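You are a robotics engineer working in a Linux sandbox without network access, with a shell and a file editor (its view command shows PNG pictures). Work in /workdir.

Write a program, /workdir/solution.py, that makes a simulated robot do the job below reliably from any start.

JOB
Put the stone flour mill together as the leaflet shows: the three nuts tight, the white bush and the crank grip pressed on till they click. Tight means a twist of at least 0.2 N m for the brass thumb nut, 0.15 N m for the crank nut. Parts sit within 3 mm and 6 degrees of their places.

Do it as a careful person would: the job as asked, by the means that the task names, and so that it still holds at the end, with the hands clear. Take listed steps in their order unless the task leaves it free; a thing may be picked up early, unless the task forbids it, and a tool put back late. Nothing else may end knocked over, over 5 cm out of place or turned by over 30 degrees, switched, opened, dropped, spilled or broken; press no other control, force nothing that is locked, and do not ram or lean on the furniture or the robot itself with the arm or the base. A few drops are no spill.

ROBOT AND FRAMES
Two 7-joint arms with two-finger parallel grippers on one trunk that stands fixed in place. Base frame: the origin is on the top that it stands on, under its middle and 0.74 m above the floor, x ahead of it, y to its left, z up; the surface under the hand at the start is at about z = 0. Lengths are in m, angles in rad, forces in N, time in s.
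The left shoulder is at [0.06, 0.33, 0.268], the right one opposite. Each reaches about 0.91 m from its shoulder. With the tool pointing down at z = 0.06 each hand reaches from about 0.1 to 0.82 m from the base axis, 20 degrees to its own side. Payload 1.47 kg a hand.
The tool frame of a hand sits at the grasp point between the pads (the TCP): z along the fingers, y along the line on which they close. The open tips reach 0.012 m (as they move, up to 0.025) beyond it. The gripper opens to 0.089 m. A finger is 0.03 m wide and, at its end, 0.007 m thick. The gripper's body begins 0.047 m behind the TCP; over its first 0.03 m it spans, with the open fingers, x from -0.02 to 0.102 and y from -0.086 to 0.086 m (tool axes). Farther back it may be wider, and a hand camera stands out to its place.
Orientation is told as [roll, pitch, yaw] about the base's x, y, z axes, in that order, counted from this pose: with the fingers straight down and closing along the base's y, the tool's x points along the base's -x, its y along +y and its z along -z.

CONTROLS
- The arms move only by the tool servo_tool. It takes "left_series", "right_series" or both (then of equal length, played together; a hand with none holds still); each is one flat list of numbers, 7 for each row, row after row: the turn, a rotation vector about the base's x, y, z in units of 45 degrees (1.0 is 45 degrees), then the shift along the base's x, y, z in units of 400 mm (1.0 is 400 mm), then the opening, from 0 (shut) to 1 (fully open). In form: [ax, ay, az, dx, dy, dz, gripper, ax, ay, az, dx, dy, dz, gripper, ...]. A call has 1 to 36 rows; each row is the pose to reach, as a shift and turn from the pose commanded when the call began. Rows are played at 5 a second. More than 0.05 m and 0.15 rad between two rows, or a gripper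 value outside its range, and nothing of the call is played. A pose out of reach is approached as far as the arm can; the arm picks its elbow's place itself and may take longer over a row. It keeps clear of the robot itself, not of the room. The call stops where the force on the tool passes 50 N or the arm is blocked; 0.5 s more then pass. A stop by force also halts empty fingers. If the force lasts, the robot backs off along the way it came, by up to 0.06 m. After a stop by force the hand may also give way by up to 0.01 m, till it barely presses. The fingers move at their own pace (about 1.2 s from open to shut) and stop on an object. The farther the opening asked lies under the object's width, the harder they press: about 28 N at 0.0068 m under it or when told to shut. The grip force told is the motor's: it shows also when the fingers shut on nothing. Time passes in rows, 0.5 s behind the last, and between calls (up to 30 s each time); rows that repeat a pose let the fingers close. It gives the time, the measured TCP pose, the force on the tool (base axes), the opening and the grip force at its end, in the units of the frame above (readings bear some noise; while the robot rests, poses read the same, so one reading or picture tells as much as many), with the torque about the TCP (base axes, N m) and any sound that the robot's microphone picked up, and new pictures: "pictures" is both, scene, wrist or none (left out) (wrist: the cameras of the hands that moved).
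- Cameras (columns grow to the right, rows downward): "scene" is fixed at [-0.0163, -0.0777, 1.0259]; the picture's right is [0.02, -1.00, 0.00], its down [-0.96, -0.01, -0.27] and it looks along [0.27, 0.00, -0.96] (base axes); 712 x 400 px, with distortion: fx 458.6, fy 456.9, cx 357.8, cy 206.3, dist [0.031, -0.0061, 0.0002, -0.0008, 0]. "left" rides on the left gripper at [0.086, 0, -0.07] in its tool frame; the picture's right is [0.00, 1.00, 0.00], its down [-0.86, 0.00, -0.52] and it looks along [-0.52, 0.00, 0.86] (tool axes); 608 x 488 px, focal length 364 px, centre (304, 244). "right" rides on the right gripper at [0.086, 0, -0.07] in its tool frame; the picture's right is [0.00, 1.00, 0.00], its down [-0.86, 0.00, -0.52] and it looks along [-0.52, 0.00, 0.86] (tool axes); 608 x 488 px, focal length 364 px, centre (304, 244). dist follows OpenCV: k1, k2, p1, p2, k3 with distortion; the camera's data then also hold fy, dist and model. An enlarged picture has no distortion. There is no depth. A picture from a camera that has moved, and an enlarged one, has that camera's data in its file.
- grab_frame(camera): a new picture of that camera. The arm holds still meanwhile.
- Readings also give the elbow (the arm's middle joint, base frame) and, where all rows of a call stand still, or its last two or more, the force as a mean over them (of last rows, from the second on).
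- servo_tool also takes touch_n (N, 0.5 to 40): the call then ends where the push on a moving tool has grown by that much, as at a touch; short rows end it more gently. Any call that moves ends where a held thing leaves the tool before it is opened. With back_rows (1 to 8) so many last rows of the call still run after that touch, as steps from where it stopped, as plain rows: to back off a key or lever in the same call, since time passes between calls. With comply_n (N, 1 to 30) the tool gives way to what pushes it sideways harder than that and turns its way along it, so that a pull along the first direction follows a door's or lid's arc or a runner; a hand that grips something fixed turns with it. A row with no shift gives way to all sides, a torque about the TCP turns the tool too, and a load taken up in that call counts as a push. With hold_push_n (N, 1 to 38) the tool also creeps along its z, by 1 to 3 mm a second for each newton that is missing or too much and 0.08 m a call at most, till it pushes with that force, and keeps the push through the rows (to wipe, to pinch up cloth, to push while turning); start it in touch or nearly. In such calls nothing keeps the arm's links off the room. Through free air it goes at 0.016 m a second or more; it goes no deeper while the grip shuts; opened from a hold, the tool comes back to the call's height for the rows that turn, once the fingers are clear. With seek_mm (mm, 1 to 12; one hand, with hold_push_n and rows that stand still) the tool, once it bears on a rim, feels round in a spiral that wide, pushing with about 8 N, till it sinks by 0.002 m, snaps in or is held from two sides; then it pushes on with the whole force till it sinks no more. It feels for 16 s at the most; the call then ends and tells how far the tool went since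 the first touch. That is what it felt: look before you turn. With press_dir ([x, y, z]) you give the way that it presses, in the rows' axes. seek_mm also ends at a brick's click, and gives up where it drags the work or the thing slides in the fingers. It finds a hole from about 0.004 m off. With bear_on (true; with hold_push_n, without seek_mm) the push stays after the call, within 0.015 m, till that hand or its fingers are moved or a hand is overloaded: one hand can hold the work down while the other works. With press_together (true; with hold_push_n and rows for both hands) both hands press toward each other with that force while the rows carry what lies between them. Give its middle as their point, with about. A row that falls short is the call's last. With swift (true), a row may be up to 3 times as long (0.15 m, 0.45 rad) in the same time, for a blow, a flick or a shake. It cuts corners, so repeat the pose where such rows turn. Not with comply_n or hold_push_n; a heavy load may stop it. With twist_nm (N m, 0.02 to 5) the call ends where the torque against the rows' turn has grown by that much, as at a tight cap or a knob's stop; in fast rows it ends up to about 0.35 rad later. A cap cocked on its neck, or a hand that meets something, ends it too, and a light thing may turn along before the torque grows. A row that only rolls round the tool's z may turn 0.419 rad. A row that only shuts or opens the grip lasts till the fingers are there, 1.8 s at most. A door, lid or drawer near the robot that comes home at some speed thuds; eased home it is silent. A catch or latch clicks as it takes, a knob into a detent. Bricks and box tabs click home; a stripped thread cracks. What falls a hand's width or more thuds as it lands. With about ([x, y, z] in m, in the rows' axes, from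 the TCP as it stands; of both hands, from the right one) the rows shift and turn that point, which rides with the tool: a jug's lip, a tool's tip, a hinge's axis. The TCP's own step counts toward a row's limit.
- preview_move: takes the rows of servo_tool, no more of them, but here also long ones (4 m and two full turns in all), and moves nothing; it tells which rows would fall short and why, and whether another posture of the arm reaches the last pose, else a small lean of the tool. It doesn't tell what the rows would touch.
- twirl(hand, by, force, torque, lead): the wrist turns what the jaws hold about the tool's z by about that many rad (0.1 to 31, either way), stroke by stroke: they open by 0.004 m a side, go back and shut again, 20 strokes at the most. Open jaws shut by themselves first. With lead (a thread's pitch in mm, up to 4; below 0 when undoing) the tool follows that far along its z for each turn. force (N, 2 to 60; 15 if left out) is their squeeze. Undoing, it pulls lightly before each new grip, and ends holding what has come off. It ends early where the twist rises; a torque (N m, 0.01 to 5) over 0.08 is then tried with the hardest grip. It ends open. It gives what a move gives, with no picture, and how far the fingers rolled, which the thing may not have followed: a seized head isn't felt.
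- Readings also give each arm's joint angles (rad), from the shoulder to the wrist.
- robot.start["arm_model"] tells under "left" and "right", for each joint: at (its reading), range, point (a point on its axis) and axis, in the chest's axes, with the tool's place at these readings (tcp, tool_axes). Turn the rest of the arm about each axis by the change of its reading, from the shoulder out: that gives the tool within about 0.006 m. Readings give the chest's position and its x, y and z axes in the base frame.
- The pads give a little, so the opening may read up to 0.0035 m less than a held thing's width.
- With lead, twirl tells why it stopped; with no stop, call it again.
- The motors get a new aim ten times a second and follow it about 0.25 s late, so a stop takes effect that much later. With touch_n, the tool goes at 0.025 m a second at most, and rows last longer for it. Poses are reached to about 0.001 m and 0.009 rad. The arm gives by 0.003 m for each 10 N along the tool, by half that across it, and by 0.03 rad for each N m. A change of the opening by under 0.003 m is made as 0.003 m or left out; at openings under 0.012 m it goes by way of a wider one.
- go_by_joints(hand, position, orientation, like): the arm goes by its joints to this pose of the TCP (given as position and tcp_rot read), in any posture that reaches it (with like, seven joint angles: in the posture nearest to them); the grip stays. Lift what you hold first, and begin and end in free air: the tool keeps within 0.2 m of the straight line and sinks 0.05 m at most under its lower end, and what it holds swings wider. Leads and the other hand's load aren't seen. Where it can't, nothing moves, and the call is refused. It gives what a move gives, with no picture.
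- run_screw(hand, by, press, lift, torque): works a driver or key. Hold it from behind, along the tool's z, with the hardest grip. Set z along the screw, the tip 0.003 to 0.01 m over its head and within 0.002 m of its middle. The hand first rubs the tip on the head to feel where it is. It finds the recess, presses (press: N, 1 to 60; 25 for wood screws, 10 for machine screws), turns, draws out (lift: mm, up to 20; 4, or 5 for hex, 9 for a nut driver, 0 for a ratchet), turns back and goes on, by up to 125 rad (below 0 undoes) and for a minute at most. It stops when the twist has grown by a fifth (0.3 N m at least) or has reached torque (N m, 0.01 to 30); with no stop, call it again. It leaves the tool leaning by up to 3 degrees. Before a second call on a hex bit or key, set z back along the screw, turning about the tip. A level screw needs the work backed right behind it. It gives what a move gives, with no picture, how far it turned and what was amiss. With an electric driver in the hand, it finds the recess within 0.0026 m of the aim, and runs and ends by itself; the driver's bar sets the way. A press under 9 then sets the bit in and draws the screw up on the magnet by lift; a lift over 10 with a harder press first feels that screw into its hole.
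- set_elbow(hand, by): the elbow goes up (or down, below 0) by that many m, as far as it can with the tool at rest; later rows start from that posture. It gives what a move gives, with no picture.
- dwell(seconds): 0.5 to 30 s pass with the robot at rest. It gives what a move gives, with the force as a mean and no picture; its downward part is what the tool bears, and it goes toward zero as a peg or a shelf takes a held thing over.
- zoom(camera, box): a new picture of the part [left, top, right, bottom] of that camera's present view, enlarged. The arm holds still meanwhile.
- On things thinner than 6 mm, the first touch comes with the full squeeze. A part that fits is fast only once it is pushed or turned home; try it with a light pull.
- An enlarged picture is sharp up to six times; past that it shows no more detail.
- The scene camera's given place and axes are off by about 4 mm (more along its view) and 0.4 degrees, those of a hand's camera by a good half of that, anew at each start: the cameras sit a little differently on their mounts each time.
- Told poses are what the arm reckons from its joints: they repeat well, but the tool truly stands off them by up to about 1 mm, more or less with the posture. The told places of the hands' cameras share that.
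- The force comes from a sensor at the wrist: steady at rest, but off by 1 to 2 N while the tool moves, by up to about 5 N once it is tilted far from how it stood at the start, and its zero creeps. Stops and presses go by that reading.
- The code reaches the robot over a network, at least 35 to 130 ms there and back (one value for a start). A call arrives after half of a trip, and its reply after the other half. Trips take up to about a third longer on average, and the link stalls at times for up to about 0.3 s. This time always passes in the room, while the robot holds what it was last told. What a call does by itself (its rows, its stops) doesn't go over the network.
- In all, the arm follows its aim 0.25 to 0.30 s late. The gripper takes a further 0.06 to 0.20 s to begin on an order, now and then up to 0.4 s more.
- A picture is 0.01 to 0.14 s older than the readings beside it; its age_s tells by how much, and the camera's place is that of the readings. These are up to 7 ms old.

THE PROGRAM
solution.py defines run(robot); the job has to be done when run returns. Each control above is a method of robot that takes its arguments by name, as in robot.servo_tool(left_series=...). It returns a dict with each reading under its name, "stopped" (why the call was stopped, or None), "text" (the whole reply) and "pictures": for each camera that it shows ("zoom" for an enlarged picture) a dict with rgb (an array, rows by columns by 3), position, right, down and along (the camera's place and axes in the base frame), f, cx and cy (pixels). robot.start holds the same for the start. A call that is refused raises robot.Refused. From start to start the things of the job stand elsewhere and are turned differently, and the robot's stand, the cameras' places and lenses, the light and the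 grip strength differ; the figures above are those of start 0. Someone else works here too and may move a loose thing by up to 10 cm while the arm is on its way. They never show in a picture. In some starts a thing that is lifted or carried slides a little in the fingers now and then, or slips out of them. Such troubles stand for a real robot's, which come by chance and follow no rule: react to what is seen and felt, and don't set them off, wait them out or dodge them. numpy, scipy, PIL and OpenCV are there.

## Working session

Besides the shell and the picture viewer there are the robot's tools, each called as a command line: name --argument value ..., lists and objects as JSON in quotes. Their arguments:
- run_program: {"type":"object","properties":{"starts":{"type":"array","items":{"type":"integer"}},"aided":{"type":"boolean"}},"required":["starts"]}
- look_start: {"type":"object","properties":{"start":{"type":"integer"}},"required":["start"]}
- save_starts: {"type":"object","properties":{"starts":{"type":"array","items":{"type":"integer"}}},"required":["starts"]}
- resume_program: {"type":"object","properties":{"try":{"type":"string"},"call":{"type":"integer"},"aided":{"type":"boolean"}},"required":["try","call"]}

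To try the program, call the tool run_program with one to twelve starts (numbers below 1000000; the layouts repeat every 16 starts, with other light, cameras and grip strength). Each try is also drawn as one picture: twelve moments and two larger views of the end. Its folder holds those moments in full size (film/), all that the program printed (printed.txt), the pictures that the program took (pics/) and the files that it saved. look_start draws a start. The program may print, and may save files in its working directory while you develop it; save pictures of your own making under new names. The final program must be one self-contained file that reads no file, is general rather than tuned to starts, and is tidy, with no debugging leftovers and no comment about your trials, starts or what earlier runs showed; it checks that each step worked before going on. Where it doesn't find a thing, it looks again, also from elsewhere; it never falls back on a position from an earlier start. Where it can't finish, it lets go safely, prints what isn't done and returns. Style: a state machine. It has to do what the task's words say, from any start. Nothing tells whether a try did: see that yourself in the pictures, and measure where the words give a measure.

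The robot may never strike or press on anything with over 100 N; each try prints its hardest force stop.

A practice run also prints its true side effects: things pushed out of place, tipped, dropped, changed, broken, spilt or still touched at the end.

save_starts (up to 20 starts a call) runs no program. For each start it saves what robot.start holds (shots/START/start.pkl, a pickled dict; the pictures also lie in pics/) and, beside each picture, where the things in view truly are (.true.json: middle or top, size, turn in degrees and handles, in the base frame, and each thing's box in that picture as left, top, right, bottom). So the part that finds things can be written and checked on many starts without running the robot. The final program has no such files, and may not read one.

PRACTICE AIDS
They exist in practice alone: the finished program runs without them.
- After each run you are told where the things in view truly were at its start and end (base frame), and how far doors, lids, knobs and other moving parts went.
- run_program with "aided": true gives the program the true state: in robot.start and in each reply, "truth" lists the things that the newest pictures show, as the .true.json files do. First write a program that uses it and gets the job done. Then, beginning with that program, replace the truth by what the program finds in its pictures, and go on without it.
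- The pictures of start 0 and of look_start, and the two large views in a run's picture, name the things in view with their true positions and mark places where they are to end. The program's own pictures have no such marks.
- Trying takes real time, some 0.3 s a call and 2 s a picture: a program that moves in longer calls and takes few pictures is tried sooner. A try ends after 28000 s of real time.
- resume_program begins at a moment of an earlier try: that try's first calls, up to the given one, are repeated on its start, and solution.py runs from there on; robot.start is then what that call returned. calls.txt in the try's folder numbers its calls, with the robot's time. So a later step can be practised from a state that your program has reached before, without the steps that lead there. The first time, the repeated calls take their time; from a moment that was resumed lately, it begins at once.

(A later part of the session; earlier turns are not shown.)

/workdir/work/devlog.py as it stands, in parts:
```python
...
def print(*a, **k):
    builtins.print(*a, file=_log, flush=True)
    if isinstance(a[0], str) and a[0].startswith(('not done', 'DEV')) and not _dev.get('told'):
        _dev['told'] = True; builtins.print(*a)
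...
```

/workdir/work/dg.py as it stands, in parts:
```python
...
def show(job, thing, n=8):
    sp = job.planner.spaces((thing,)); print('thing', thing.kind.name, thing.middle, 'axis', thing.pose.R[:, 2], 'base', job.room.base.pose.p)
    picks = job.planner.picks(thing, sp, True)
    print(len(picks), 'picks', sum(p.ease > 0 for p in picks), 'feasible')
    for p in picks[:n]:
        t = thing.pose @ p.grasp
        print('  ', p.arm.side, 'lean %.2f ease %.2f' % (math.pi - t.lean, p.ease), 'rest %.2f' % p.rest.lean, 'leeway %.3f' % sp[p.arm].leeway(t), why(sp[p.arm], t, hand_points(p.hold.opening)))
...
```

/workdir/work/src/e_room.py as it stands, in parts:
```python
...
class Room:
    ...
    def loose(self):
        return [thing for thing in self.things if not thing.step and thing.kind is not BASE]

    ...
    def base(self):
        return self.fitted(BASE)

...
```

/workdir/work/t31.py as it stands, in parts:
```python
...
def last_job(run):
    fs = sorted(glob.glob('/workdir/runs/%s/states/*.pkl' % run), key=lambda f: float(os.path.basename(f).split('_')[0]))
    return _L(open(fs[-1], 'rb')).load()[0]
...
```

```bash
cd /workdir/work; cat src/f_find.py; cat src/b_vision.py
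```

```text
# ---------------------------------------------------------------- finding things on the table

CLUTTER_TOP = 0.27


def tones(view):
    """A picture's lightness and hue on a log scale, and where it is even."""
    tone = cv2.GaussianBlur(np.log(view.rgb.astype(np.float32) + 20), (0, 0), 0.9)
    light = tone.mean(axis=2)
    slope = np.hypot(*(cv2.Sobel(light, -1, *d, scale=1 / 8) for d in ((1, 0), (0, 1))))
    return light, tone - light[..., None], slope < 0.012 + 2.2 * np.percentile(slope[::4, ::4], 30)


def patches(mask):
    """The connected patches of a mask, as labels and the size of each."""
    _, labels, stats, _ = cv2.connectedComponentsWithStats(mask.astype(np.uint8), connectivity=4)
    return labels, stats[:, cv2.CC_STAT_AREA] * (np.arange(len(stats)) > 0)


def table_grey(views):
    """The table's lightness and hue as one camera shows them: those of the largest even, grey patch."""
    greys = []
    for light, hue, even in map(tones, views):
        labels, sizes = patches(even & (light > 4.2) & (np.abs(hue).max(axis=2) < 0.16))
        patch = labels == sizes.argmax()
        greys.append([np.median(light[patch]), *np.median(hue[patch], axis=0)])
    return np.median(greys, axis=0)


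class Shot:
    """A wide view of the table: where it shows bare table, and all colours as they differ from the table's.
    The robot's own links, given as points, are never taken for table."""

    def __init__(self, view, grey, links=()):
        light, hue, even = tones(view)
        light, hue = light - grey[0], hue - grey[1:].astype(np.float32)
        plain = (even & (np.linalg.norm(hue, axis=2) < 0.025) & (light > -0.7) & (light < 0.35)).astype(np.uint8)
        for point in links:
            if view.grain(point) > 0.05 / view.f:
                cv2.circle(plain, np.round(view.project(point)).astype(int).tolist(), int(0.07 / view.grain(point)), 0, -1)
        grain = view.pose.p[2] / view.f
        gap = cv2.getStructuringElement(cv2.MORPH_ELLIPSE, (1 + 2 * round(5 * MM / grain),) * 2)
        labels, sizes = patches(cv2.morphologyEx(plain, cv2.MORPH_OPEN, gap))
        self.view, self.bare = view, (sizes * grain ** 2 > 0.004)[labels].astype(np.uint8)
        light -= np.median(light[self.bare > 0]) if self.bare.any() else 0.0
        self.colours = np.dstack([light, hue[..., 0], hue[..., 2]]).astype(np.float16)

    def colour_of(self, thing):
        pixels = self.view.project(thing.corners)
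        low, high = np.maximum(pixels.min(0), 0), np.minimum(pixels.max(0), self.view.size - 1)
        grid = np.stack(np.meshgrid(*np.linspace(low, high, 22).T), -1).reshape(-1, 2)
        on_it = hidden(self.view.on_level(grid, -MM), self.view.pose.p, [(thing.kind.solids, thing.pose)])
        columns, rows = np.round(grid[on_it] if on_it.any() else grid).astype(int).T
        return np.median(self.colours[rows, columns].astype(float), axis=0)

    def sight_of(self, thing):
        """The share of a part that is in the picture and clear of the fingers."""
        points, view = np.vstack([thing.corners, (thing.corners + thing.middle) / 2]), self.view
        return np.mean(view.shows(view.project(points), 0) & ~hidden(points, view.pose.p, view.bodies))

    def sees_through(self, thing):
        pixel = self.view.project(thing.middle)
        return bool(self.view.shows(pixel) and self.bare[int(pixel[1]), int(pixel[0])])

    def confirm(self, agreed):
        """Keeps only the bare patches that other pictures bear out in good part."""
        labels, sizes = patches(self.bare)
        self.bare &= (np.bincount(labels.ravel(), agreed.ravel()) > 0.25 * sizes)[labels]

    def forget(self, thing):
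        """Counts a part, with the shadow round it, as bare table, unless something else hides it."""
        near, round_it = np.zeros((2, *self.bare.shape), np.uint8)
        for outline in outlines(thing.kind, thing.pose, self.view.project):
            for mask, width in ((near, 0.018), (round_it, 0.05)):
                cv2.fillPoly(mask, [outline], 1)
                cv2.polylines(mask, [outline], True, 1, max(1, int(width / max(self.view.grain(thing.pose.p), 1e-4))))
        if 3 * np.sum(self.bare[round_it > near]) > np.sum(round_it > near):
            self.bare |= near


def outlines(kind, pose, project):
    """Polygons that together cover a part in a picture or on a map."""
    for solid in kind.solids:
        if not isinstance(solid, Wire):
            pixels = np.round(project(pose(solid_points(solid)))).astype(np.int32)
            is_plate = isinstance(solid, Prism) and solid.high[2] < 0.01 and abs(pose.R[2, 2]) > 0.9
            yield from np.split(pixels, 2) if is_plate else [cv2.convexHull(pixels)]


class Chart:
    """A grid over the table; rows run along y and columns along x."""

    def __init__(self, cell):
        self.cell, self.low = cell, np.array([-0.04, -0.84])
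        self.size = [round(0.88 / cell), round(1.68 / cell)]

    def place(self, columns, rows):
        return self.low[0] + self.cell * columns, self.low[1] + self.cell * rows

    def warp(self, view, z):
        """The mapping from a picture to the grid, laid at this height."""
        pixels = (view.size * np.array([(0.3, 0.3), (0.7, 0.3), (0.7, 0.7), (0.3, 0.7)])).astype(np.float32)
        cells = (view.on_level(pixels, z)[:, :2] - self.low) / self.cell
        return cv2.getPerspectiveTransform(pixels, cells.astype(np.float32))

    def empty(self, shots, z):
        """How many pictures see through each cell, at this height, to bare table."""
        return sum(cv2.warpPerspective(shot.bare, self.warp(shot.view, z), self.size, flags=cv2.INTER_NEAREST)
                   for shot in shots)


def guises(kind, fallen):
    """How a part may be met on the table: as it is laid out or, if it may have fallen, any way up."""
    leans = kind.leans if fallen else {GRIP: kind.leans[1:2], SHAFT: ()}.get(kind, kind.leans[:1])
    return [Thing(kind, resting(kind, turned((0, lean, 0)))) for lean in leans] + [Thing(HOLDER, Pose())] * (kind is SHAFT)


def candidates(guise, known, shots, chart):
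    """The places where an island in the bare table, less the known things, has about the outline of a part;
    the likeliest first."""
    kind, body = guise.kind, max(guise.kind.solids, key=lambda solid: np.prod(solid.high - solid.low))
    filled = np.float32(chart.empty(shots, 0.7 * guise.pose(solid_points(body))[:, 2].max()) == 0)
    for thing in known:
        for outline in outlines(thing.kind, thing.pose, lambda points: (points[:, :2] - chart.low) / chart.cell):
            cv2.fillPoly(filled, [outline], 0.0)
            cv2.polylines(filled, [outline], True, 0.0, 3)
    half = int((extent(kind.solids)[1] + 0.016) / chart.cell)
    poses = [guise.pose.spun(yaw, 0 * UP) for yaw in np.arange(0, guise.period - 0.01, TURN / 24)]
    poses = poses if guise.period > SIXTH else [guise.pose]
    score, which = np.zeros_like(filled), np.zeros(filled.shape, np.uint8)
    for number, pose in enumerate(poses):
        shape = np.zeros((2 * half + 1,) * 2, np.uint8)
        for outline in outlines(kind, pose, lambda points: points[:, :2] / chart.cell + half):
            cv2.fillPoly(shape, [outline], 1)
        outside = cv2.distanceTransform(1 - shape, cv2.DIST_L2, 3) * chart.cell
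        core, rim = outside <= 2.5 * MM, (outside > 6 * MM) & (outside < 14 * MM)
        match = cv2.filter2D(filled, -1, (core / core.sum() - rim / rim.sum()).astype(np.float32))
        which[match > score], score = number, np.maximum(score, match)
    while score.max() > 0.3:
        _, peak, _, (column, row) = cv2.minMaxLoc(score)
        cv2.circle(score, (column, row), int(0.016 / chart.cell), 0.0, -1)
        yield peak, Thing(kind, poses[which[row, column]].shifted((*chart.place(column, row), 0)))


def likeness(thing, shots):
    """Sets a candidate's place right, and tells how well the nearest pictures bear out its edges and colour."""
    kind = thing.kind
    shots = sorted((shot for shot in shots if shot.sight_of(thing) > 0.4),
                   key=lambda shot: np.linalg.norm(thing.middle - shot.view.pose.p) - shot.sight_of(thing))[:4]

    def off_colour():
        misses = [kind.unlike(shot.colour_of(thing)) for shot in shots]
        return np.percentile(misses, 25) if shots else math.inf

    if off_colour() > 4:
        return 0.0
    turns = np.radians(range(-12, 13, 3) if thing.period > SIXTH else (0,))
    spread = (5 * MM, 5 * MM, 0, 0, 0, 0.1 * (len(turns) > 1))
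    freedom = Freedom((9 * MM, 9 * MM, 0), spread, [(0, 0, turn) for turn in turns])
    views = [shot.view.cut(thing.corners, 0.02) for shot in shots]
    poses = [search_pose(kind.solids, thing.pose, view, freedom, (), view.grain(thing.pose.p)) for view in views]
    middles = np.array([pose(kind.middle) for pose in poses])
    scatter = np.linalg.norm(middles - np.median(middles, axis=0), axis=1)
    fit = fit_model(kind.solids, poses[scatter.argmin()], views, Freedom((0, 0, 0), spread))
    thing.pose = fit.pose
    return fit.share - 0.15 * max(off_colour() - 1, 0) - 0.02 * np.median(scatter) / MM - 0.15 / len(views)


def overlap(a, b):
    """Whether two things would have to share their ground."""
    hulls = [cv2.convexHull(np.float32(thing.pose(part_points(thing.kind))[:, :2] / MM)) for thing in (a, b)]
    return cv2.intersectConvexConvex(*hulls)[0] > 0.2 * min(map(cv2.contourArea, hulls))


def proposals(kind, known, fallen, shots):
    """Candidates for a part, each with a score, leaving out what stands where known things do."""
    for guise in guises(kind, fallen):
        fresh = ((outline, thing) for outline, thing in candidates(guise, known, shots, Chart(2 * MM))
                 if not any(overlap(thing, other) for other in known))
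        for outline, thing in itertools.islice(fresh, int(8 + 0.2 / extent(kind.solids)[1])):
            thing.stray = fallen and thing.kind not in (BASE, HOLDER)
            yield likeness(thing, shots) + 0.5 * outline - 0.03 * fallen * thing.pose.lean, thing


def find_parts(wanted, known, room, shots, least, fallen=False):
    """Shares the likely places out among the wanted parts. The kit's parts lie together, so what lies far from
    the rest counts for less; so do a place where a close look did not find the part, and one that something else
    has always taken up."""
    found = sorted(((score, kind, thing) for kind in dict.fromkeys(wanted)
                    for score, thing in proposals(kind, known + room.holders * (kind is not SHAFT), fallen, shots)
                    if score > least),
                   key=lambda entry: -entry[0])
    if not found:
        return []
    centre = np.median([thing.middle for thing in known or [entry[2] for entry in found[:12]]], axis=0)
    places, worth, choices = [], np.zeros((len(wanted), len(found))), {}
    for score, kind, thing in found:
        score -= max(apart(thing.middle, centre) - 0.45, 0) + least
        score -= 0.15 * sum(other.kind is kind and apart(other.middle, thing.middle) < 0.012 for other in room.doubts)
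        score -= 0.3 * (clearance(thing.middle[None], room.foreign or TRUNK) < 0)
        place = next((i for i, other in enumerate(places) if overlap(thing, other)), len(places))
        places += [thing] * (place == len(places))
        for row in (row for row, other in enumerate(wanted) if other is kind and score > worth[row, place]):
            worth[row, place], choices[row, place] = score, thing
    return [choices[pair] for pair in zip(*linear_sum_assignment(worth, maximize=True)) if pair in choices]


def lettered_way(base, shots):
    """The base's pose or its half turn, whichever has the bright lettering over the drawer's opening."""
    strip = level(np.mgrid[-40:41:2, -41:-28:2].reshape(2, -1).T, 47) * MM

    def brightness(pose):
        return sum(np.mean(sampled(shot.view.rgb, shot.view.project(pose(strip))))
                   for shot in shots if shot.sight_of(base) > 0.9)

    return max((base.pose, base.pose.spun(math.pi)), key=brightness)


def camera_tilts(albums, things):
    """For each camera's album of shots, the small turn about the finger tips that makes them all agree on where
    the parts are. The parts are moved to those places."""
    tips, sightings = MOUNT.inverse((0, 0, tip_length(OPEN))), []
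    freedom = Freedom((5 * MM, 5 * MM, 0), (5 * MM, 5 * MM, 0, 0, 0, 0))
    for (camera, album), (number, thing) in itertools.product(enumerate(albums), enumerate(things)):
        for view in (shot.view for shot in album if shot.sight_of(thing) == 1):
            fit = fit_model(thing.kind.solids, thing.pose, [view.cut(thing.corners, 0.012)], freedom)
            if fit.share > 0.5:
                sightings.append((camera, number, view.pose, view.pose.inverse(fit.pose(thing.kind.middle))))

    def unpack(values):
        turns, shifts = values[:6].reshape(2, 3) * 0.002, level(values[6:].reshape(-1, 2), 0) * 0.01
        return [Pose(tips - turned(turn) @ tips, turned(turn)) for turn in turns], shifts

    def misses(values):
        tilts, shifts = unpack(values)
        middles = [thing.middle + shift for thing, shift in zip(things, shifts)]
        rays = [unit((pose @ tilts[camera]).inverse(middles[number])) - unit(seen)
                for camera, number, pose, seen in sightings]
        return np.concatenate([0.5 * values, np.ravel(rays) / 0.001])

    tilts, shifts = unpack(least_squares(misses, np.zeros(6 + 2 * len(things)), loss="soft_l1", ftol=1e-4).x)
    for thing, shift in zip(things, shifts):
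        thing.pose = thing.pose.shifted(shift)
    return tilts


def map_room(room, shots):
    """Notes the bare table, and everything else that the pictures can't see through as columns of clutter."""
    chart = Chart(8 * MM)
    agreed = np.uint8(chart.empty(shots, 0.0) > 1)
    for shot in shots:
        shot.confirm(cv2.warpPerspective(agreed, chart.warp(shot.view, 0.0), shot.view.size.tolist(),
                                         flags=cv2.INTER_NEAREST | cv2.WARP_INVERSE_MAP))
        for thing in room.things:
            shot.forget(thing)
    labels, sizes = patches(chart.empty(shots, 0.0) > 0)
    x, y = chart.place(*np.meshgrid(*map(np.arange, chart.size)))
    cells = np.stack([x, y, 0 * x], axis=-1)
    room.floor = cells[::2, ::2][((labels == sizes.argmax()) & (x > 0.1))[::2, ::2]]
    known = [piece for thing in room.things + room.holders for piece in thing.columns] or TRUNK
    standing = np.array([gaps(row, known)[0].min(axis=1) > 0.012 for row in cells]) & (x > 0.06)
    heights = np.zeros_like(x)
    for foot in (np.zeros(2), *(arm.shoulder for arm in room.arms)):
        standing &= np.hypot(x - foot[0], y - foot[1]) > 0.11
    for z in np.arange(4 * MM, CLUTTER_TOP, 0.02):
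        standing &= chart.empty(shots, z) == 0
        heights[standing] = z + 0.02
    room.clutter = [column(room.floor[:, 0].max() + 0.11, 0, 1, half=(0.1, 1))]
    for i, strip in enumerate(heights.T):
        for top, run in itertools.groupby(enumerate(strip), key=lambda cell: cell[1]):
            rows = [row for row, _ in run]
            if top:
                half = np.array([1, len(rows)]) * chart.cell / 2
                room.clutter.append(column(*chart.place(i, np.mean(rows)), top, half=tuple(half)))
    room.foreign = room.foreign or room.clutter


# ---------------------------------------------------------------- fitting models to pictures

class View:
    """A picture with its camera, and the bodies that ride in front of that camera."""

    def __init__(self, picture, pose, bodies=()):
        self.pose = pose
        self.rgb = np.ascontiguousarray(picture["rgb"], np.uint8)
        self.f = float(picture["f"])
        self.centre = np.array([picture["cx"], picture["cy"]], float) - 0.5
        self.size = np.array(self.rgb.shape[1::-1])
        self.bodies = list(bodies)

    def project(self, points):
        q = (np.asarray(points) - self.pose.p) @ self.pose.R
        return q[..., :2] * (self.f / np.maximum(q[..., 2:], 1e-3)) + self.centre

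    def rays(self, pixels):
        q = (np.asarray(pixels, float) - self.centre) / self.f
        return np.concatenate([q, np.ones_like(q[..., :1])], -1) @ self.pose.R.T

    def on_level(self, pixels, z):
        rays = self.rays(pixels)
        return self.pose.p + rays * ((z - self.pose.p[2]) / np.minimum(rays[..., 2:], -1e-6))

    def shows(self, pixels, margin=3):
        return np.all((pixels >= margin) & (pixels < self.size - 1 - margin), axis=-1)

    def cut(self, points, margin):
        """The part of the picture round some points."""
        pixels, pad = self.project(points), margin / abs(self.grain(np.mean(points, axis=0)))
        low = np.clip(pixels.min(0) - pad, 0, self.size - 16).astype(int)
        high = np.clip(pixels.max(0) + pad, low + 16, self.size).astype(int)
        cx, cy = self.centre + 0.5 - low
        return View({"rgb": self.rgb[low[1]:high[1], low[0]:high[0]], "f": self.f, "cx": cx, "cy": cy},
                    self.pose, self.bodies)

    def grain(self, point):
        """The width of a pixel at a point."""
        return float((point - self.pose.p) @ self.pose.R[:, 2]) / self.f


def sampled(image, pixels):
    grid = np.asarray(pixels, np.float32)
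    values = cv2.remap(image, grid.reshape(len(grid), -1, 2), None, cv2.INTER_LINEAR,
                       borderMode=cv2.BORDER_REPLICATE)
    return values.reshape(grid.shape[:-1] + image.shape[2:])


class Edges:
    """How sharply a picture changes across any line, with soft shading taken out."""

    def __init__(self, rgb, blur):
        tone = np.log(rgb.astype(np.float32) + 40)
        band = cv2.GaussianBlur(tone, (0, 0), blur) - cv2.GaussianBlur(tone, (0, 0), 3 * blur)
        self.gx, self.gy = (cv2.Sobel(band, -1, *d, scale=blur / 8) for d in ((1, 0), (0, 1)))
        noise = float(np.median(np.linalg.norm(self.gx[::4, ::4], axis=-1)))
        self.faint = max(3.5 * noise, 0.008)

    def across(self, pixels, normals):
        change = sampled(self.gx, pixels) * normals[..., :1] + sampled(self.gy, pixels) * normals[..., 1:]
        return np.linalg.norm(change, axis=-1) / self.faint

    def fan(self, count):
        """The clearness (0 to 1) of edges at every pixel, for so many directions of the normal."""
        xx, yy, xy = (np.einsum("ijk,ijk->ij", a, b) / self.faint ** 2
                      for a, b in ((self.gx, self.gx), (self.gy, self.gy), (self.gx, self.gy)))
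        layers = []
        for angle in np.arange(count) * math.pi / count:
            c, s = math.cos(angle), math.sin(angle)
            across = c * c * xx + s * s * yy + 2 * c * s * xy
            strength = np.sqrt(np.maximum(2 * across - xx - yy, 0))
            layers.append(strength / (strength + 2.0))
        return np.array(layers, np.float32)


@dataclass
class Freedom:
    """How far a pose may be off: shifts and turns along three axes, to search and to trust.
    The turns are about the model's middle unless a pivot is given."""
    search: tuple
    spread: tuple
    turns: tuple = ((0.0, 0.0, 0.0),)
    axes: np.ndarray = field(default_factory=lambda: np.eye(3))
    pivot: np.ndarray = None


@dataclass
class Fit:
    pose: Pose
    share: float
    count: int

    @property
    def seen(self):
        return self.share > 0.33 and self.count >= 25

    @property
    def evidence(self):
        """How many more of the model's edge points were found than a wrong model finds."""
        return self.count * (self.share - 0.4)


def contour(solids, pose, view, step, bodies=()):
    """The model's edge points in sight: their places, pixels and normals in the picture."""
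    pieces = [piece for solid in solids for piece in solid.edges(pose.inverse(view.pose.p), step)]
    points = pose(np.vstack([piece[0] for piece in pieces]))
    ways = np.vstack([piece[1] for piece in pieces]) @ pose.R.T
    pixels = view.project(points)
    runs = view.project(points + 0.1 * MM * ways) - pixels
    keep = view.shows(pixels) & (np.linalg.norm(runs, axis=1) > 0.02 * MM / view.grain(pose.p))
    keep[keep] = ~hidden(points[keep], view.pose.p, [(solids, pose), *bodies, *view.bodies])
    return points[keep], pixels[keep], unit(runs[keep])[:, ::-1] * (1, -1)


def flow(view, points, directions):
    """How the pixels of points move per metre along directions."""
    still = view.project(points)
    return np.stack([(view.project(points + 1e-5 * d) - still) / 1e-5 for d in directions], axis=-1)


def extent(solids):
    low, high = np.min([s.low for s in solids], 0), np.max([s.high for s in solids], 0)
    return (low + high) / 2, float(np.linalg.norm(high - low)) / 2


def search_pose(solids, pose, view, freedom, bodies, cell):
    """The pose, out of a grid of shifts and the given turns, that the picture's edges bear out best."""
    middle, radius = extent(solids)
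    pivot = middle if freedom.pivot is None else freedom.pivot
    shrink = min(1.0, view.grain(pose(middle)) / (0.7 * cell))
    size = np.maximum(np.round(view.size * shrink).astype(int), 8)
    fan = Edges(cv2.resize(view.rgb, tuple(size), interpolation=cv2.INTER_AREA), 1.0).fan(8)
    ranges = [np.arange(-round(r / cell), round(r / cell) + 1) * cell for r in freedom.search]
    shifts = np.stack(np.meshgrid(*ranges), -1).reshape(-1, 3)
    best = (-1.0, pose)
    for turn in freedom.turns:
        R = turned(freedom.axes @ turn) @ pose.R
        trial = Pose(pose(pivot) - R @ pivot, R)
        points, pixels, normals = contour(solids, trial, view, max(radius / 14, MM), bodies)
        if len(points) < 12:
            continue
        layer = np.round(np.arctan2(normals[:, 1], normals[:, 0]) * 8 / math.pi).astype(int) % 8
        moves = flow(view, points, freedom.axes.T)
        for chunk in np.array_split(shifts, len(shifts) // 800 + 1):
            at = ((pixels[..., None] + moves @ chunk.T + 0.5) * (size / view.size)[:, None]).astype(np.int32)
            rows, columns = np.clip(at[:, 1], 0, size[1] - 1), np.clip(at[:, 0], 0, size[0] - 1)
            scores = fan[layer[:, None], rows, columns].mean(0)
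            if scores.max() > best[0]:
                best = (scores.max(), trial.shifted(freedom.axes @ chunk[scores.argmax()]))
    return best[1]


def nearest_edges(edges, pixels, normals, reach):
    """For each point, the offset (pixels) to the likeliest edge across it, and that edge's clearness."""
    offsets = np.arange(-math.ceil(reach) - 1, math.ceil(reach) + 1.1, 0.5)
    strength = edges.across(pixels[:, None] + offsets[:, None] * normals[:, None], normals[:, None])
    before, here, after = strength[:, :-2], strength[:, 1:-1], strength[:, 2:]
    peaks = (here >= before) & (here > after)
    worth = peaks * here / (here + 2.0) * np.exp(-(offsets[1:-1] / reach) ** 2)
    i, j = np.arange(len(pixels)), worth.argmax(1)
    bend = np.minimum(before[i, j] - 2 * here[i, j] + after[i, j], -1e-6)
    fine = np.clip(0.5 * (before[i, j] - after[i, j]) / bend, -0.5, 0.5)
    return offsets[j + 1] + 0.5 * fine, peaks[i, j] * here[i, j] ** 2 / (here[i, j] ** 2 + 1)


def fit_model(solids, pose, views, freedom, bodies=()):
    """Fits a model's edges to pictures, from a guess that may be off by the given freedom."""
    middle, radius = extent(solids)
    pivot = middle if freedom.pivot is None else freedom.pivot
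    if any(freedom.search) or len(freedom.turns) > 1:
        pose = search_pose(solids, pose, views[0], freedom, bodies, max(0.5 * MM, views[0].grain(pose.p)))
    guess = pose
    spread = np.maximum(np.array(freedom.spread, float), 1e-7)
    maps = [Edges(view.rgb, float(np.clip(0.1 * MM / view.grain(pose(middle)), 0.8, 1.4))) for view in views]
    share, count = 0.0, 0
    for reach in (0.8 * MM, 0.6 * MM, 0.4 * MM, 0.3 * MM, 0.25 * MM, 0.25 * MM):
        rows, misses, weights, hits = [], [], [], []
        for view, edges in zip(views, maps):
            points, pixels, normals = contour(solids, pose, view, max(radius / 35, 0.4 * MM), bodies)
            if len(points) < 12:
                continue
            grain = view.grain(pose(middle))
            span = max(reach / grain, 1.5)
            offsets, clearness = nearest_edges(edges, pixels, normals, span)
            levers = points - pose(pivot)
            motions = [*freedom.axes.T, *(np.cross(axis, levers) for axis in freedom.axes.T)]
            rows.append(np.einsum("nk,nkj->nj", normals, flow(view, points, motions)))
            misses.append(offsets)
            scatter = max(0.5, 0.04 * MM / grain) * math.sqrt(max(len(points) / 40, 1))
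            weights.append(clearness / (1 + (2.5 * offsets / span) ** 2) / scatter ** 2)
            hits.append((clearness > 0.5) & (np.abs(offsets) < 0.7 * span))
        if not rows:
            return Fit(guess, 0.0, 0)
        J, miss, weight, hit = map(np.concatenate, (rows, misses, weights, hits))
        off = np.concatenate([pose(pivot) - guess(pivot), turn_of(pose.R @ guess.R.T)])
        off = (off.reshape(2, 3) @ freedom.axes).ravel()
        step = np.linalg.solve(J.T @ (J * weight[:, None]) + np.diag(spread ** -2),
                               J.T @ (weight * miss) - off / spread ** 2)
        R = turned(freedom.axes @ step[3:]) @ pose.R
        pose = Pose(pose(pivot) + freedom.axes @ step[:3] - R @ pivot, R)
        share, count = float(hit.mean()), len(hit)
    return Fit(pose, share, count)
```

```bash
cd /workdir/work; ./lg 038_start47 740 950 170 | head -150; cat ed.py | head -40
```

```text
 errand crank grip right from [500.5 301.09 11.83] to [344. 152. 0.] ease 1.02 w 24.6 lean 0.90 q7 -1.9 0.9
 fit 214 crank grip d [-0.87 0.09 0. ] yaw -0.5 share 0.69 n 366
 fit 215 crank grip d [-0.95 1.4 -0. ] yaw 0.1 share 0.34 n 338
GRASP [call 745 t 1364 real 2748]
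 fit 216 crank grip d [-0.08 -0.37 0. ] yaw 0.5 share 0.68 n 365
 fit 217 crank grip d [ 0.53 0.07 -0.72] yaw share 0.74 n 367
 width 24.8 F [ 0.1 -0.5 0.2] grip 28.2 off [-1.18 -0.44 0.9 ]
SET_DOWN [call 749 t 1370 real 2754]
 fit 218 crank grip d [ 0.14 0.04 -0.24] yaw share 0.74 n 374
 fit 219 crank grip d [ 0.91 -0.41 0. ] yaw 0. share 0.78 n 393
 errand crank grip right from [344.91 151.59 18.75] to SEAT ease 1.19 w 24.6 lean 0.00 q7 0.8 0.7
 fit 220 crank grip d [-0.18 0.87 0. ] yaw 0. share 0.78 n 363
GRASP [call 756 t 1383 real 2768]
 fit 221 crank grip d [-0.14 -0. 0. ] yaw -0. share 0.69 n 368
 fit 222 crank grip d [ 0.56 0.01 -0.7 ] yaw share 0.74 n 367
 !! call 760 servo_tool {'stopped in row 3 (right hand)': 'the held thing left the tool; the commanded pose is now the measured one'}
crank grip: could not pick it up: it did not come along
RECOVER [call 760 t 1389 real 2774]
SEARCH [call 762 t 1392 real 2777]
crank grip: the crank grip is not where it was
SURVEY [call 762 t 1392 real 2777]
 cpu 2.5
 errand crank grip right from [343.51 134.19 11.83] to [344. 136. 0.] ease 0.08 w 24.6 lean 0.90 q7 -2.7 0.8
 fit 223 crank grip d [-0.91 -9.99 -0. ] yaw 0. share 0.24 n 251
 fit 224 crank grip d [-0.87 0.48 0. ] yaw -93.7 share 0.62 n 366
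 fit 225 crank grip d [0.59 0.51 0. ] yaw 0.1 share 0.58 n 366
 fit 226 crank grip d [0.76 1.57 0. ] yaw -3.6 share 0.33 n 341
GRASP [call 806 t 1464 real 2856]
 fit 227 crank grip d [-0.51 -0.61 -0. ] yaw 0.2 share 0.64 n 362
 fit 228 crank grip d [ 0.27 0.03 -0.44] yaw share 0.71 n 366
 width 24.4 F [-0.2 -0.4 0.1] grip 27.8 off [-1.63 -0.25 0.07]
SET_DOWN [call 810 t 1471 real 2863]
REFUSED go_by_joints {'hand': array('right', dtype='<U5'), 'position': array([0.36, 0.13, 0.08]), 'orientation': array([ 0.01, -0.62, 2.61]), 'like': array([0.78, 0.57, 0
 !! call 812 servo_tool {'stopped in row 5 (right hand)': 'the held thing left the tool; the commanded pose is now the measured one'}
crank grip: could not put it on a free spot of the table: the right hand did not get there
RECOVER [call 812 t 1473 real 2867]
SEARCH [call 813 t 1474 real 2868]
crank grip: the crank grip is not where it was
SURVEY [call 813 t 1474 real 2868]
 cpu 4.1
crank grip: found no way to bring it
SURVEY [call 848 t 1530 real 2924]
crank grip: found no way to bring it
SURVEY [call 881 t 1583 real 2983]
crank grip: found no way to bring it
SURVEY [call 914 t 1631 real 3032]
LEAVE [call 947 t 1680 real 3086]
not done: the crank grip is not fitted
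def sub(fn, old, new):
    s = open(fn).read()
    assert s.count(old) == 1, (fn, old, s.count(old))
    open(fn, 'w').write(s.replace(old, new))
def between(fn, a, b, new):
    s = open(fn).read()
    i = s.index(a); j = s.index(b, i) if b else len(s)
    open(fn, 'w').write(s[:i] + new + s[j:])
A, B, C, D, E, F, G, H = ('/workdir/work/src/%s.py' % n for n in 'a_geometry b_vision c_parts d_arm e_room f_find g_plan h_job'.split())
```

```bash
cd /workdir/work; tail -30 ../runs/038_start47/printed.txt; ls ../runs/038_start47 | head -20; cat ls.py; cat t31.py; cat zv.py
```

```text
not done: the crank grip is not fitted
calls.txt
film
film.png
fits
log.txt
pics
printed.txt
solution.py
states
#!/usr/bin/env python3
"""ls.py RUN first last [cols] -> sheet of fit overlays"""
import sys, glob
from dev import *
run = sorted(glob.glob('/workdir/runs/%s*' % sys.argv[1]))[-1]
files = sorted(glob.glob(run + '/fits/*.jpg'))
sel = []
for a in sys.argv[2].split(','):
    if a[0].isdigit():
        lo, hi = (a.split('-') * 2)[:2]
        sel += [f for f in files if int(lo) <= int(os.path.basename(f)[:3]) <= int(hi)]
    else:
        sel += [f for f in files if a in os.path.basename(f)]
cols = int(sys.argv[3]) if len(sys.argv) > 3 else 4
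w = int(sys.argv[4]) if len(sys.argv) > 4 else 456
sheet([cv2.imread(f) for f in sel], cols, size=(w, w * 488 // 608))
print(len(sel), 'of', len(files))
from rs import *
from dg import _L
def last_job(run):
    fs = sorted(glob.glob('/workdir/runs/%s/states/*.pkl' % run), key=lambda f: float(os.path.basename(f).split('_')[0]))
    return _L(open(fs[-1], 'rb')).load()[0]
if __name__ == '__main__':
    tops = []
    for run, a, b, kind in (('036_start9', 473, 505, HOPPER), ('036_start12', 152, 185, HOPPER), ('036_start7', 388, 421, SHAFT), ('036_start14', 514, 547, SHAFT)):
        job = last_job(run); shots = shots_of(run, a, b, job); print(run, len(shots))
        out = ranking(job, kind, shots, 4)
        overlay([t for _, t in out[:2]], shots); tops.append(cv2.imread('m.png'))
    cv2.imwrite('m.png', cv2.resize(np.vstack([np.hstack([t[:300], t[300:]]) for t in tops]), None, fx=0.7, fy=0.7, interpolation=cv2.INTER_AREA))
"""views of saved zoom pictures, with the Job as it was"""
from rs import *
from dg import _L
import re
def jobs(run):
    out = {}
    for f in glob.glob('/workdir/runs/%s/states/*.pkl' % run):
        job, calls, n = _L(open(f, 'rb')).load(); out[calls] = job
    return out
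def job_at(all_jobs, call): return all_jobs[max(c for c in all_jobs if c <= call)]
def zoom_view(run, call, arm, width=0.02):
    st = start(int(run.split('start')[1]) % 16); calls = [int(l.split()[0]) for l in open('/workdir/runs/%s/calls.txt' % run) if l.strip().endswith('zoom')]
    files = sorted(glob.glob('/workdir/runs/%s/pics/*_zoom.json' % run), key=lambda f: int(f.split('/')[-1].split('_')[0])); assert len(files) == len(calls), (len(files), len(calls))
    f = files[calls.index(call)][:-5]
    c = json.load(open(f + '.json')); c['rgb'] = cv2.imread(f + '.png')[:, :, ::-1]
    cam = lambda c: Pose(np.array(c['position']), np.column_stack([c['right'], c['down'], c['along']]))
    told = tool_of(st, arm.side).inverse @ cam(st['pictures'][arm.side])
    tool = cam(c) @ told.inverse; U, _, V = np.linalg.svd(tool.R); tool = Pose(tool.p, U @ V)
    return View(c, tool @ arm.mount, [(fingers(width), tool)]), tool
def drawn(view, solids, pose, bodies=(), tag=''):
    im = view.rgb[:, :, ::-1].copy()
    for u, v in contour(solids, pose, view, max(0.5e-3, 4 * view.grain(pose.p)), bodies)[1]: cv2.circle(im, (int(round(u)), int(round(v))), 1, (0, 0, 255), -1)
    cv2.putText(im, tag, (4, 20), 0, 0.7, (0, 255, 255), 2); return im
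def aligns(run, names):
    lines = open('/workdir/runs/%s/log.txt' % run).read().split('\n'); kind = None
    for i, l in enumerate(lines):
        m = re.match(r'  errand (.*) (left|right) from', l)
        if m: kind, side = m.groups()
        if l.startswith('INSERT') and kind in names:
            j = next(k for k in range(i + 1, len(lines)) if lines[k].startswith('    at '))
            yield kind, side, int(re.search(r'call (\d+)', l).group(1)), lines[i - 1], any('stuck' in x for x in lines[i:j]), lines[j]
```

```bash
cd /workdir/work; cat rs.py dg.py; ls ../runs/038_start47/states | tail -8; python3 - <<'E'
from t31 import *
job=last_job('038_start47')
for t in job.room.loose: print(t.kind.name, np.round(t.middle*1000), t.pose.lean, np.degrees(math.atan2(t.pose.R[1,2],t.pose.R[0,2])))
print(job.room.base.pose.p, np.degrees(job.room.base.pose.yaw))
E
```

```text
"""re-survey from saved pictures"""
from dg import *
from dg import _L
import json
def shots_of(run, first, last, job):
    s = int(run.split('start')[1]); st = start(s % 16); shots = []
    for f in sorted(glob.glob('/workdir/runs/%s/pics/*.json' % run), key=lambda f: int(f.split('/')[-1].split('_')[0])):
        n, side = f.split('/')[-1][:-5].split('_')[:2]
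        if side not in SIDES or not first <= int(n) <= last: continue
        c = json.load(open(f)); arm = job.arms[SIDES.index(side)]
        cam = lambda c: Pose(np.array(c['position']), np.column_stack([c['right'], c['down'], c['along']]))
        told = tool_of(st, side).inverse @ cam(st['pictures'][side])
        tool = cam(c) @ told.inverse; U, _, V = np.linalg.svd(tool.R); tool = Pose(tool.p, U @ V)
        c['rgb'] = cv2.imread(f[:-5] + '.png')[:, :, ::-1]
        links = [np.linspace(a.shoulder * (1, 1, 0), a.shoulder, 9) for a in job.arms] + [arm.frames(arm.posture(tool)[0])[1]]
        shots.append(Shot(View(c, tool @ arm.mount, [(fingers(OPEN), tool)]), arm.grey, np.vstack(links)))
    return shots
def explain(thing, shots):
    kind = thing.kind
    near = sorted((shot for shot in shots if shot.sight_of(thing) > 0.4), key=lambda shot: np.linalg.norm(thing.middle - shot.view.pose.p) - shot.sight_of(thing))[:4]
    return [round(kind.unlike(s.colour_of(thing)), 1) for s in near]
def ranking(job, kind, shots, n=6, known=None):
    known = [t for t in job.room.things if t.kind is not kind] if known is None else known
    out = sorted(proposals(kind, known, True, shots), key=lambda p: -p[0])
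    for score, t in out[:n]: print('  %.2f' % score, t.kind.name, (t.middle / MM).round(), 'lean %.0f' % math.degrees(t.pose.lean), explain(t, shots))
    return out
def overlay(things, shots, half=0.07):
    rows = []
    for t in things:
        near = sorted((shot for shot in shots if shot.sight_of(t) > 0.4), key=lambda shot: np.linalg.norm(t.middle - shot.view.pose.p) - shot.sight_of(t))[:4]; row = []
        for s in near:
            v = s.view; u0, v0 = v.project(t.middle); r = half / v.grain(t.middle); k = 150 / r
            M = np.array([[k, 0, 150 - k * u0], [0, k, 150 - k * v0]])
            im = cv2.warpAffine(v.rgb[:, :, ::-1], M, (300, 300), flags=cv2.INTER_CUBIC)
            for p in contour(t.kind.solids, t.pose, v, 3 * MM)[1]: cv2.circle(im, tuple(int(round(x)) for x in M @ (*p, 1)), 1, (0, 0, 255), -1)
            row.append(im)
        rows.append(np.hstack(row + [np.zeros((300, 300, 3), np.uint8)] * (4 - len(row))))
    cv2.imwrite('/workdir/work/m.png', np.vstack(rows))
if __name__ == '__main__':
    show_these = []
    for run, call, a, b, kind in (('036_start9', 400, 473, 505, HOPPER), ('036_start12', 40, 152, 185, HOPPER), ('036_start7', 250, 388, 421, SHAFT)):
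        fs = sorted(glob.glob('/workdir/runs/%s/states/*.pkl' % run), key=lambda f: float(os.path.basename(f).split('_')[0]))
        job = _L(open(fs[-1], 'rb')).load()[0]
        shots = shots_of(run, a, b, job); print(run, len(shots))
        out = ranking(job, kind, shots)
from why import *
import sys, pickle
class _L(pickle.Unpickler):
    def persistent_load(self, key):
        if key == 'robot': return None
        return LEAFLET[int(key[5:])] if key.startswith('step:') else globals().get(key[7:], Job)
def state_at(run, call):
    fs = sorted(glob.glob('/workdir/runs/%s*/states/*.pkl' % run), key=lambda f: float(os.path.basename(f).split('_')[0]))
    for f in fs:
        job, calls, n = _L(open(f, 'rb')).load()
        if calls >= call: return job
def show(job, thing, n=8):
    sp = job.planner.spaces((thing,)); print('thing', thing.kind.name, thing.middle, 'axis', thing.pose.R[:, 2], 'base', job.room.base.pose.p)
    picks = job.planner.picks(thing, sp, True)
    print(len(picks), 'picks', sum(p.ease > 0 for p in picks), 'feasible')
    for p in picks[:n]:
        t = thing.pose @ p.grasp
        print('  ', p.arm.side, 'lean %.2f ease %.2f' % (math.pi - t.lean, p.ease), 'rest %.2f' % p.rest.lean, 'leeway %.3f' % sp[p.arm].leeway(t), why(sp[p.arm], t, hand_points(p.hold.opening)))
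if __name__ == '__main__':
    for run, call, kind in (('035_start76', 439, LID), ('035_start77', 362, NUT), ('035_start78', 455, CRANK)):
        job = state_at(run, call)
        for thing in job.room.loose:
            if thing.kind is kind: show(job, thing)
576.10_8.535.pkl
602.20_8.537.pkl
631.50_8.018.pkl
707.80_8.032.pkl
734.20_12.722.pkl
757.90_8.095.pkl
864.90_7.749.pkl
898.00_5.930.pkl
crank grip [297.  21.  12.] 1.5219271077394059 -108.74522360394829
[ 0.198 -0.001 -0.   ] 177.89911123786592
```

View /workdir/runs/038_start47/film.png

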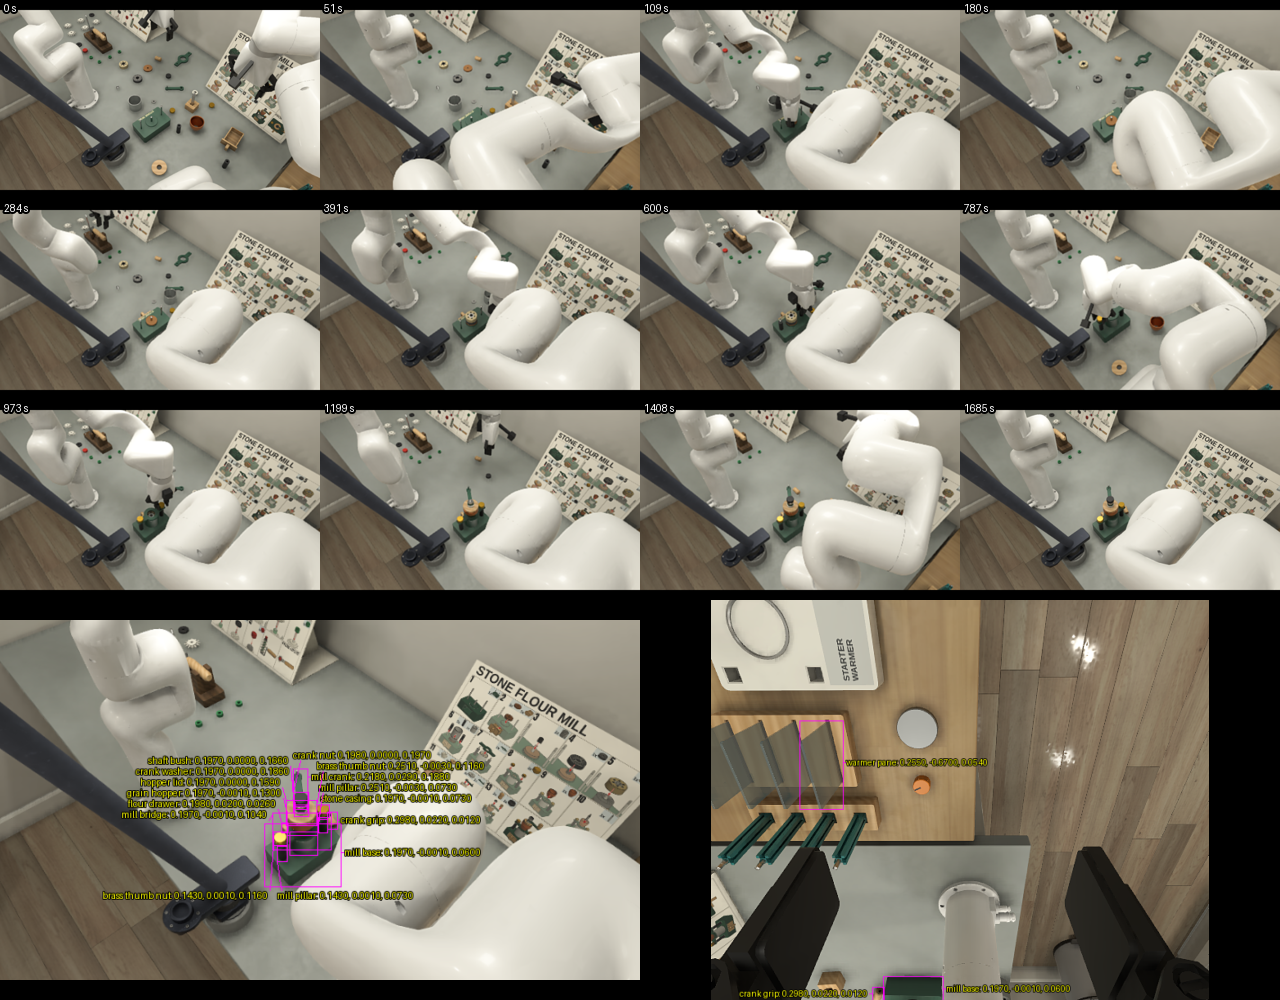

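```bash
cd /workdir/work; cat why.py; python3 - <<'E'
from t31 import *
job=last_job('038_start47')
t=job.room.loose[0]
show(job,t,14)
E
```

```text
from fake import *
def why(space, tool, points, rise=0.06):
    arm = space.arm; out = {}
    for tag, t in (('', tool), ('^', tool.raised(rise))):
        j, reach = arm.posture(t); w = t((0, 0, -WRIST))
        out['q5' + tag] = (2.75 - abs(j[4])) / 0.6; out['q7' + tag] = (2.75 - abs(j[6])) / 0.6; out['q6' + tag] = (j[5] - 0.05 - 0.3 * min(abs(j[4]), 1)) / 0.15; out['q4' + tag] = (3.15 - j[3]) / 0.1; out['reach' + tag] = (reach - 0.008) / 0.04
        for a in space.room.arms: out['wrist' + a.side[0] + tag] = (apart(w, a.shoulder) - 0.185) / 0.04
    links = arm.frames(arm.posture(tool)[0])[1]
    out['table'] = (tool(points[points[:, 2] < -0.03])[:, 2].min() - 3 * MM) / 0.012
    for tag, pts, cols, r in (('hand', tool(points), space.for_hand, 0), ('links', links, space.for_links, LINK_RADIUS)):
        beside, above = gaps(pts, cols)
        gap = np.hypot(np.maximum(beside, 0), np.maximum(above, 0)) + np.minimum(np.maximum(beside, above), 0) - r
        i, k = np.unravel_index(gap.argmin(), gap.shape)
        out['%s(pt %s col %s top %.2f)' % (tag, (tool.inverse(pts[i]) / MM).round() if tag == 'hand' else pts[i].round(2), cols[k][:2].round(2), cols[k][7])] = (gap.min() - 3 * MM) / 0.012
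    return ' '.join('%s=%.2f' % kv for kv in sorted(out.items(), key=lambda kv: kv[1])[:2])
thing crank grip [0.297 0.021 0.012] axis [-0.321 -0.946  0.049] base [ 0.198 -0.001 -0.   ]
62 picks 0 feasible
   left lean 0.90 ease -0.04 rest 0.00 leeway 0.206 hand(pt [ 19. -59. -47.] col [ 0.2 -0. ] top 0.11)=-2.70 q7=-0.04
   left lean 1.05 ease -0.06 rest 0.00 leeway 0.198 hand(pt [ 19. -71. -47.] col [ 0.2 -0. ] top 0.11)=-2.26 q7=-0.06
   right lean 0.00 ease -0.20 rest 1.52 leeway 0.238 hand(pt [ 27.  50. -58.] col [ 0.2 -0. ] top 0.11)=-1.96 q7=-0.20
   right lean 0.40 ease -0.04 rest 1.52 leeway 0.253 hand(pt [ 19.  59. -58.] col [ 0.2 -0. ] top 0.11)=-2.65 q6=-0.04
   right lean 0.90 ease -0.39 rest 0.00 leeway 0.278 hand(pt [ 19. -59. -47.] col [ 0.2 -0. ] top 0.11)=-2.70 q7=-0.39
   right lean 0.40 ease -0.08 rest 1.52 leeway 0.244 hand(pt [-19. -59. -58.] col [ 0.2 -0. ] top 0.11)=-2.62 q7=-0.08
   right lean 0.20 ease -0.33 rest 1.52 leeway 0.234 hand(pt [ 27.  50. -47.] col [ 0.2 -0. ] top 0.11)=-1.55 q7=-0.33
   left lean 0.40 ease -0.11 rest 1.52 leeway 0.276 hand(pt [103.   6. -62.] col [0.22 0.03] top 0.18)=-1.21 q7=-0.11
   right lean 1.05 ease -0.54 rest 0.00 leeway 0.283 hand(pt [ 19. -71. -47.] col [ 0.2 -0. ] top 0.11)=-2.26 q7=-0.54
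   left lean 0.60 ease -0.09 rest 1.52 leeway 0.264 hand(pt [-27.  50. -79.] col [ 0.2 -0. ] top 0.11)=-2.64 q6^=-0.09
   left lean 0.60 ease -0.10 rest 1.52 leeway 0.264 hand(pt [ 27. -50. -79.] col [ 0.2 -0. ] top 0.11)=-2.63 q6^=-0.10
   right lean 0.40 ease -0.39 rest 1.52 leeway 0.224 hand(pt [15. 34. 13.] col [ 0.2 -0. ] top 0.05)=-1.36 q7=-0.39
   left lean 0.60 ease -0.19 rest 1.52 leeway 0.281 hand(pt [ 15. -34.  22.] col [ 0.2 -0. ] top 0.05)=-0.38 q7=-0.19
   right lean 0.00 ease -0.80 rest 1.52 leeway 0.235 hand(pt [-27.  50. -68.] col [ 0.2 -0. ] top 0.11)=-0.80 q7=2.41
```

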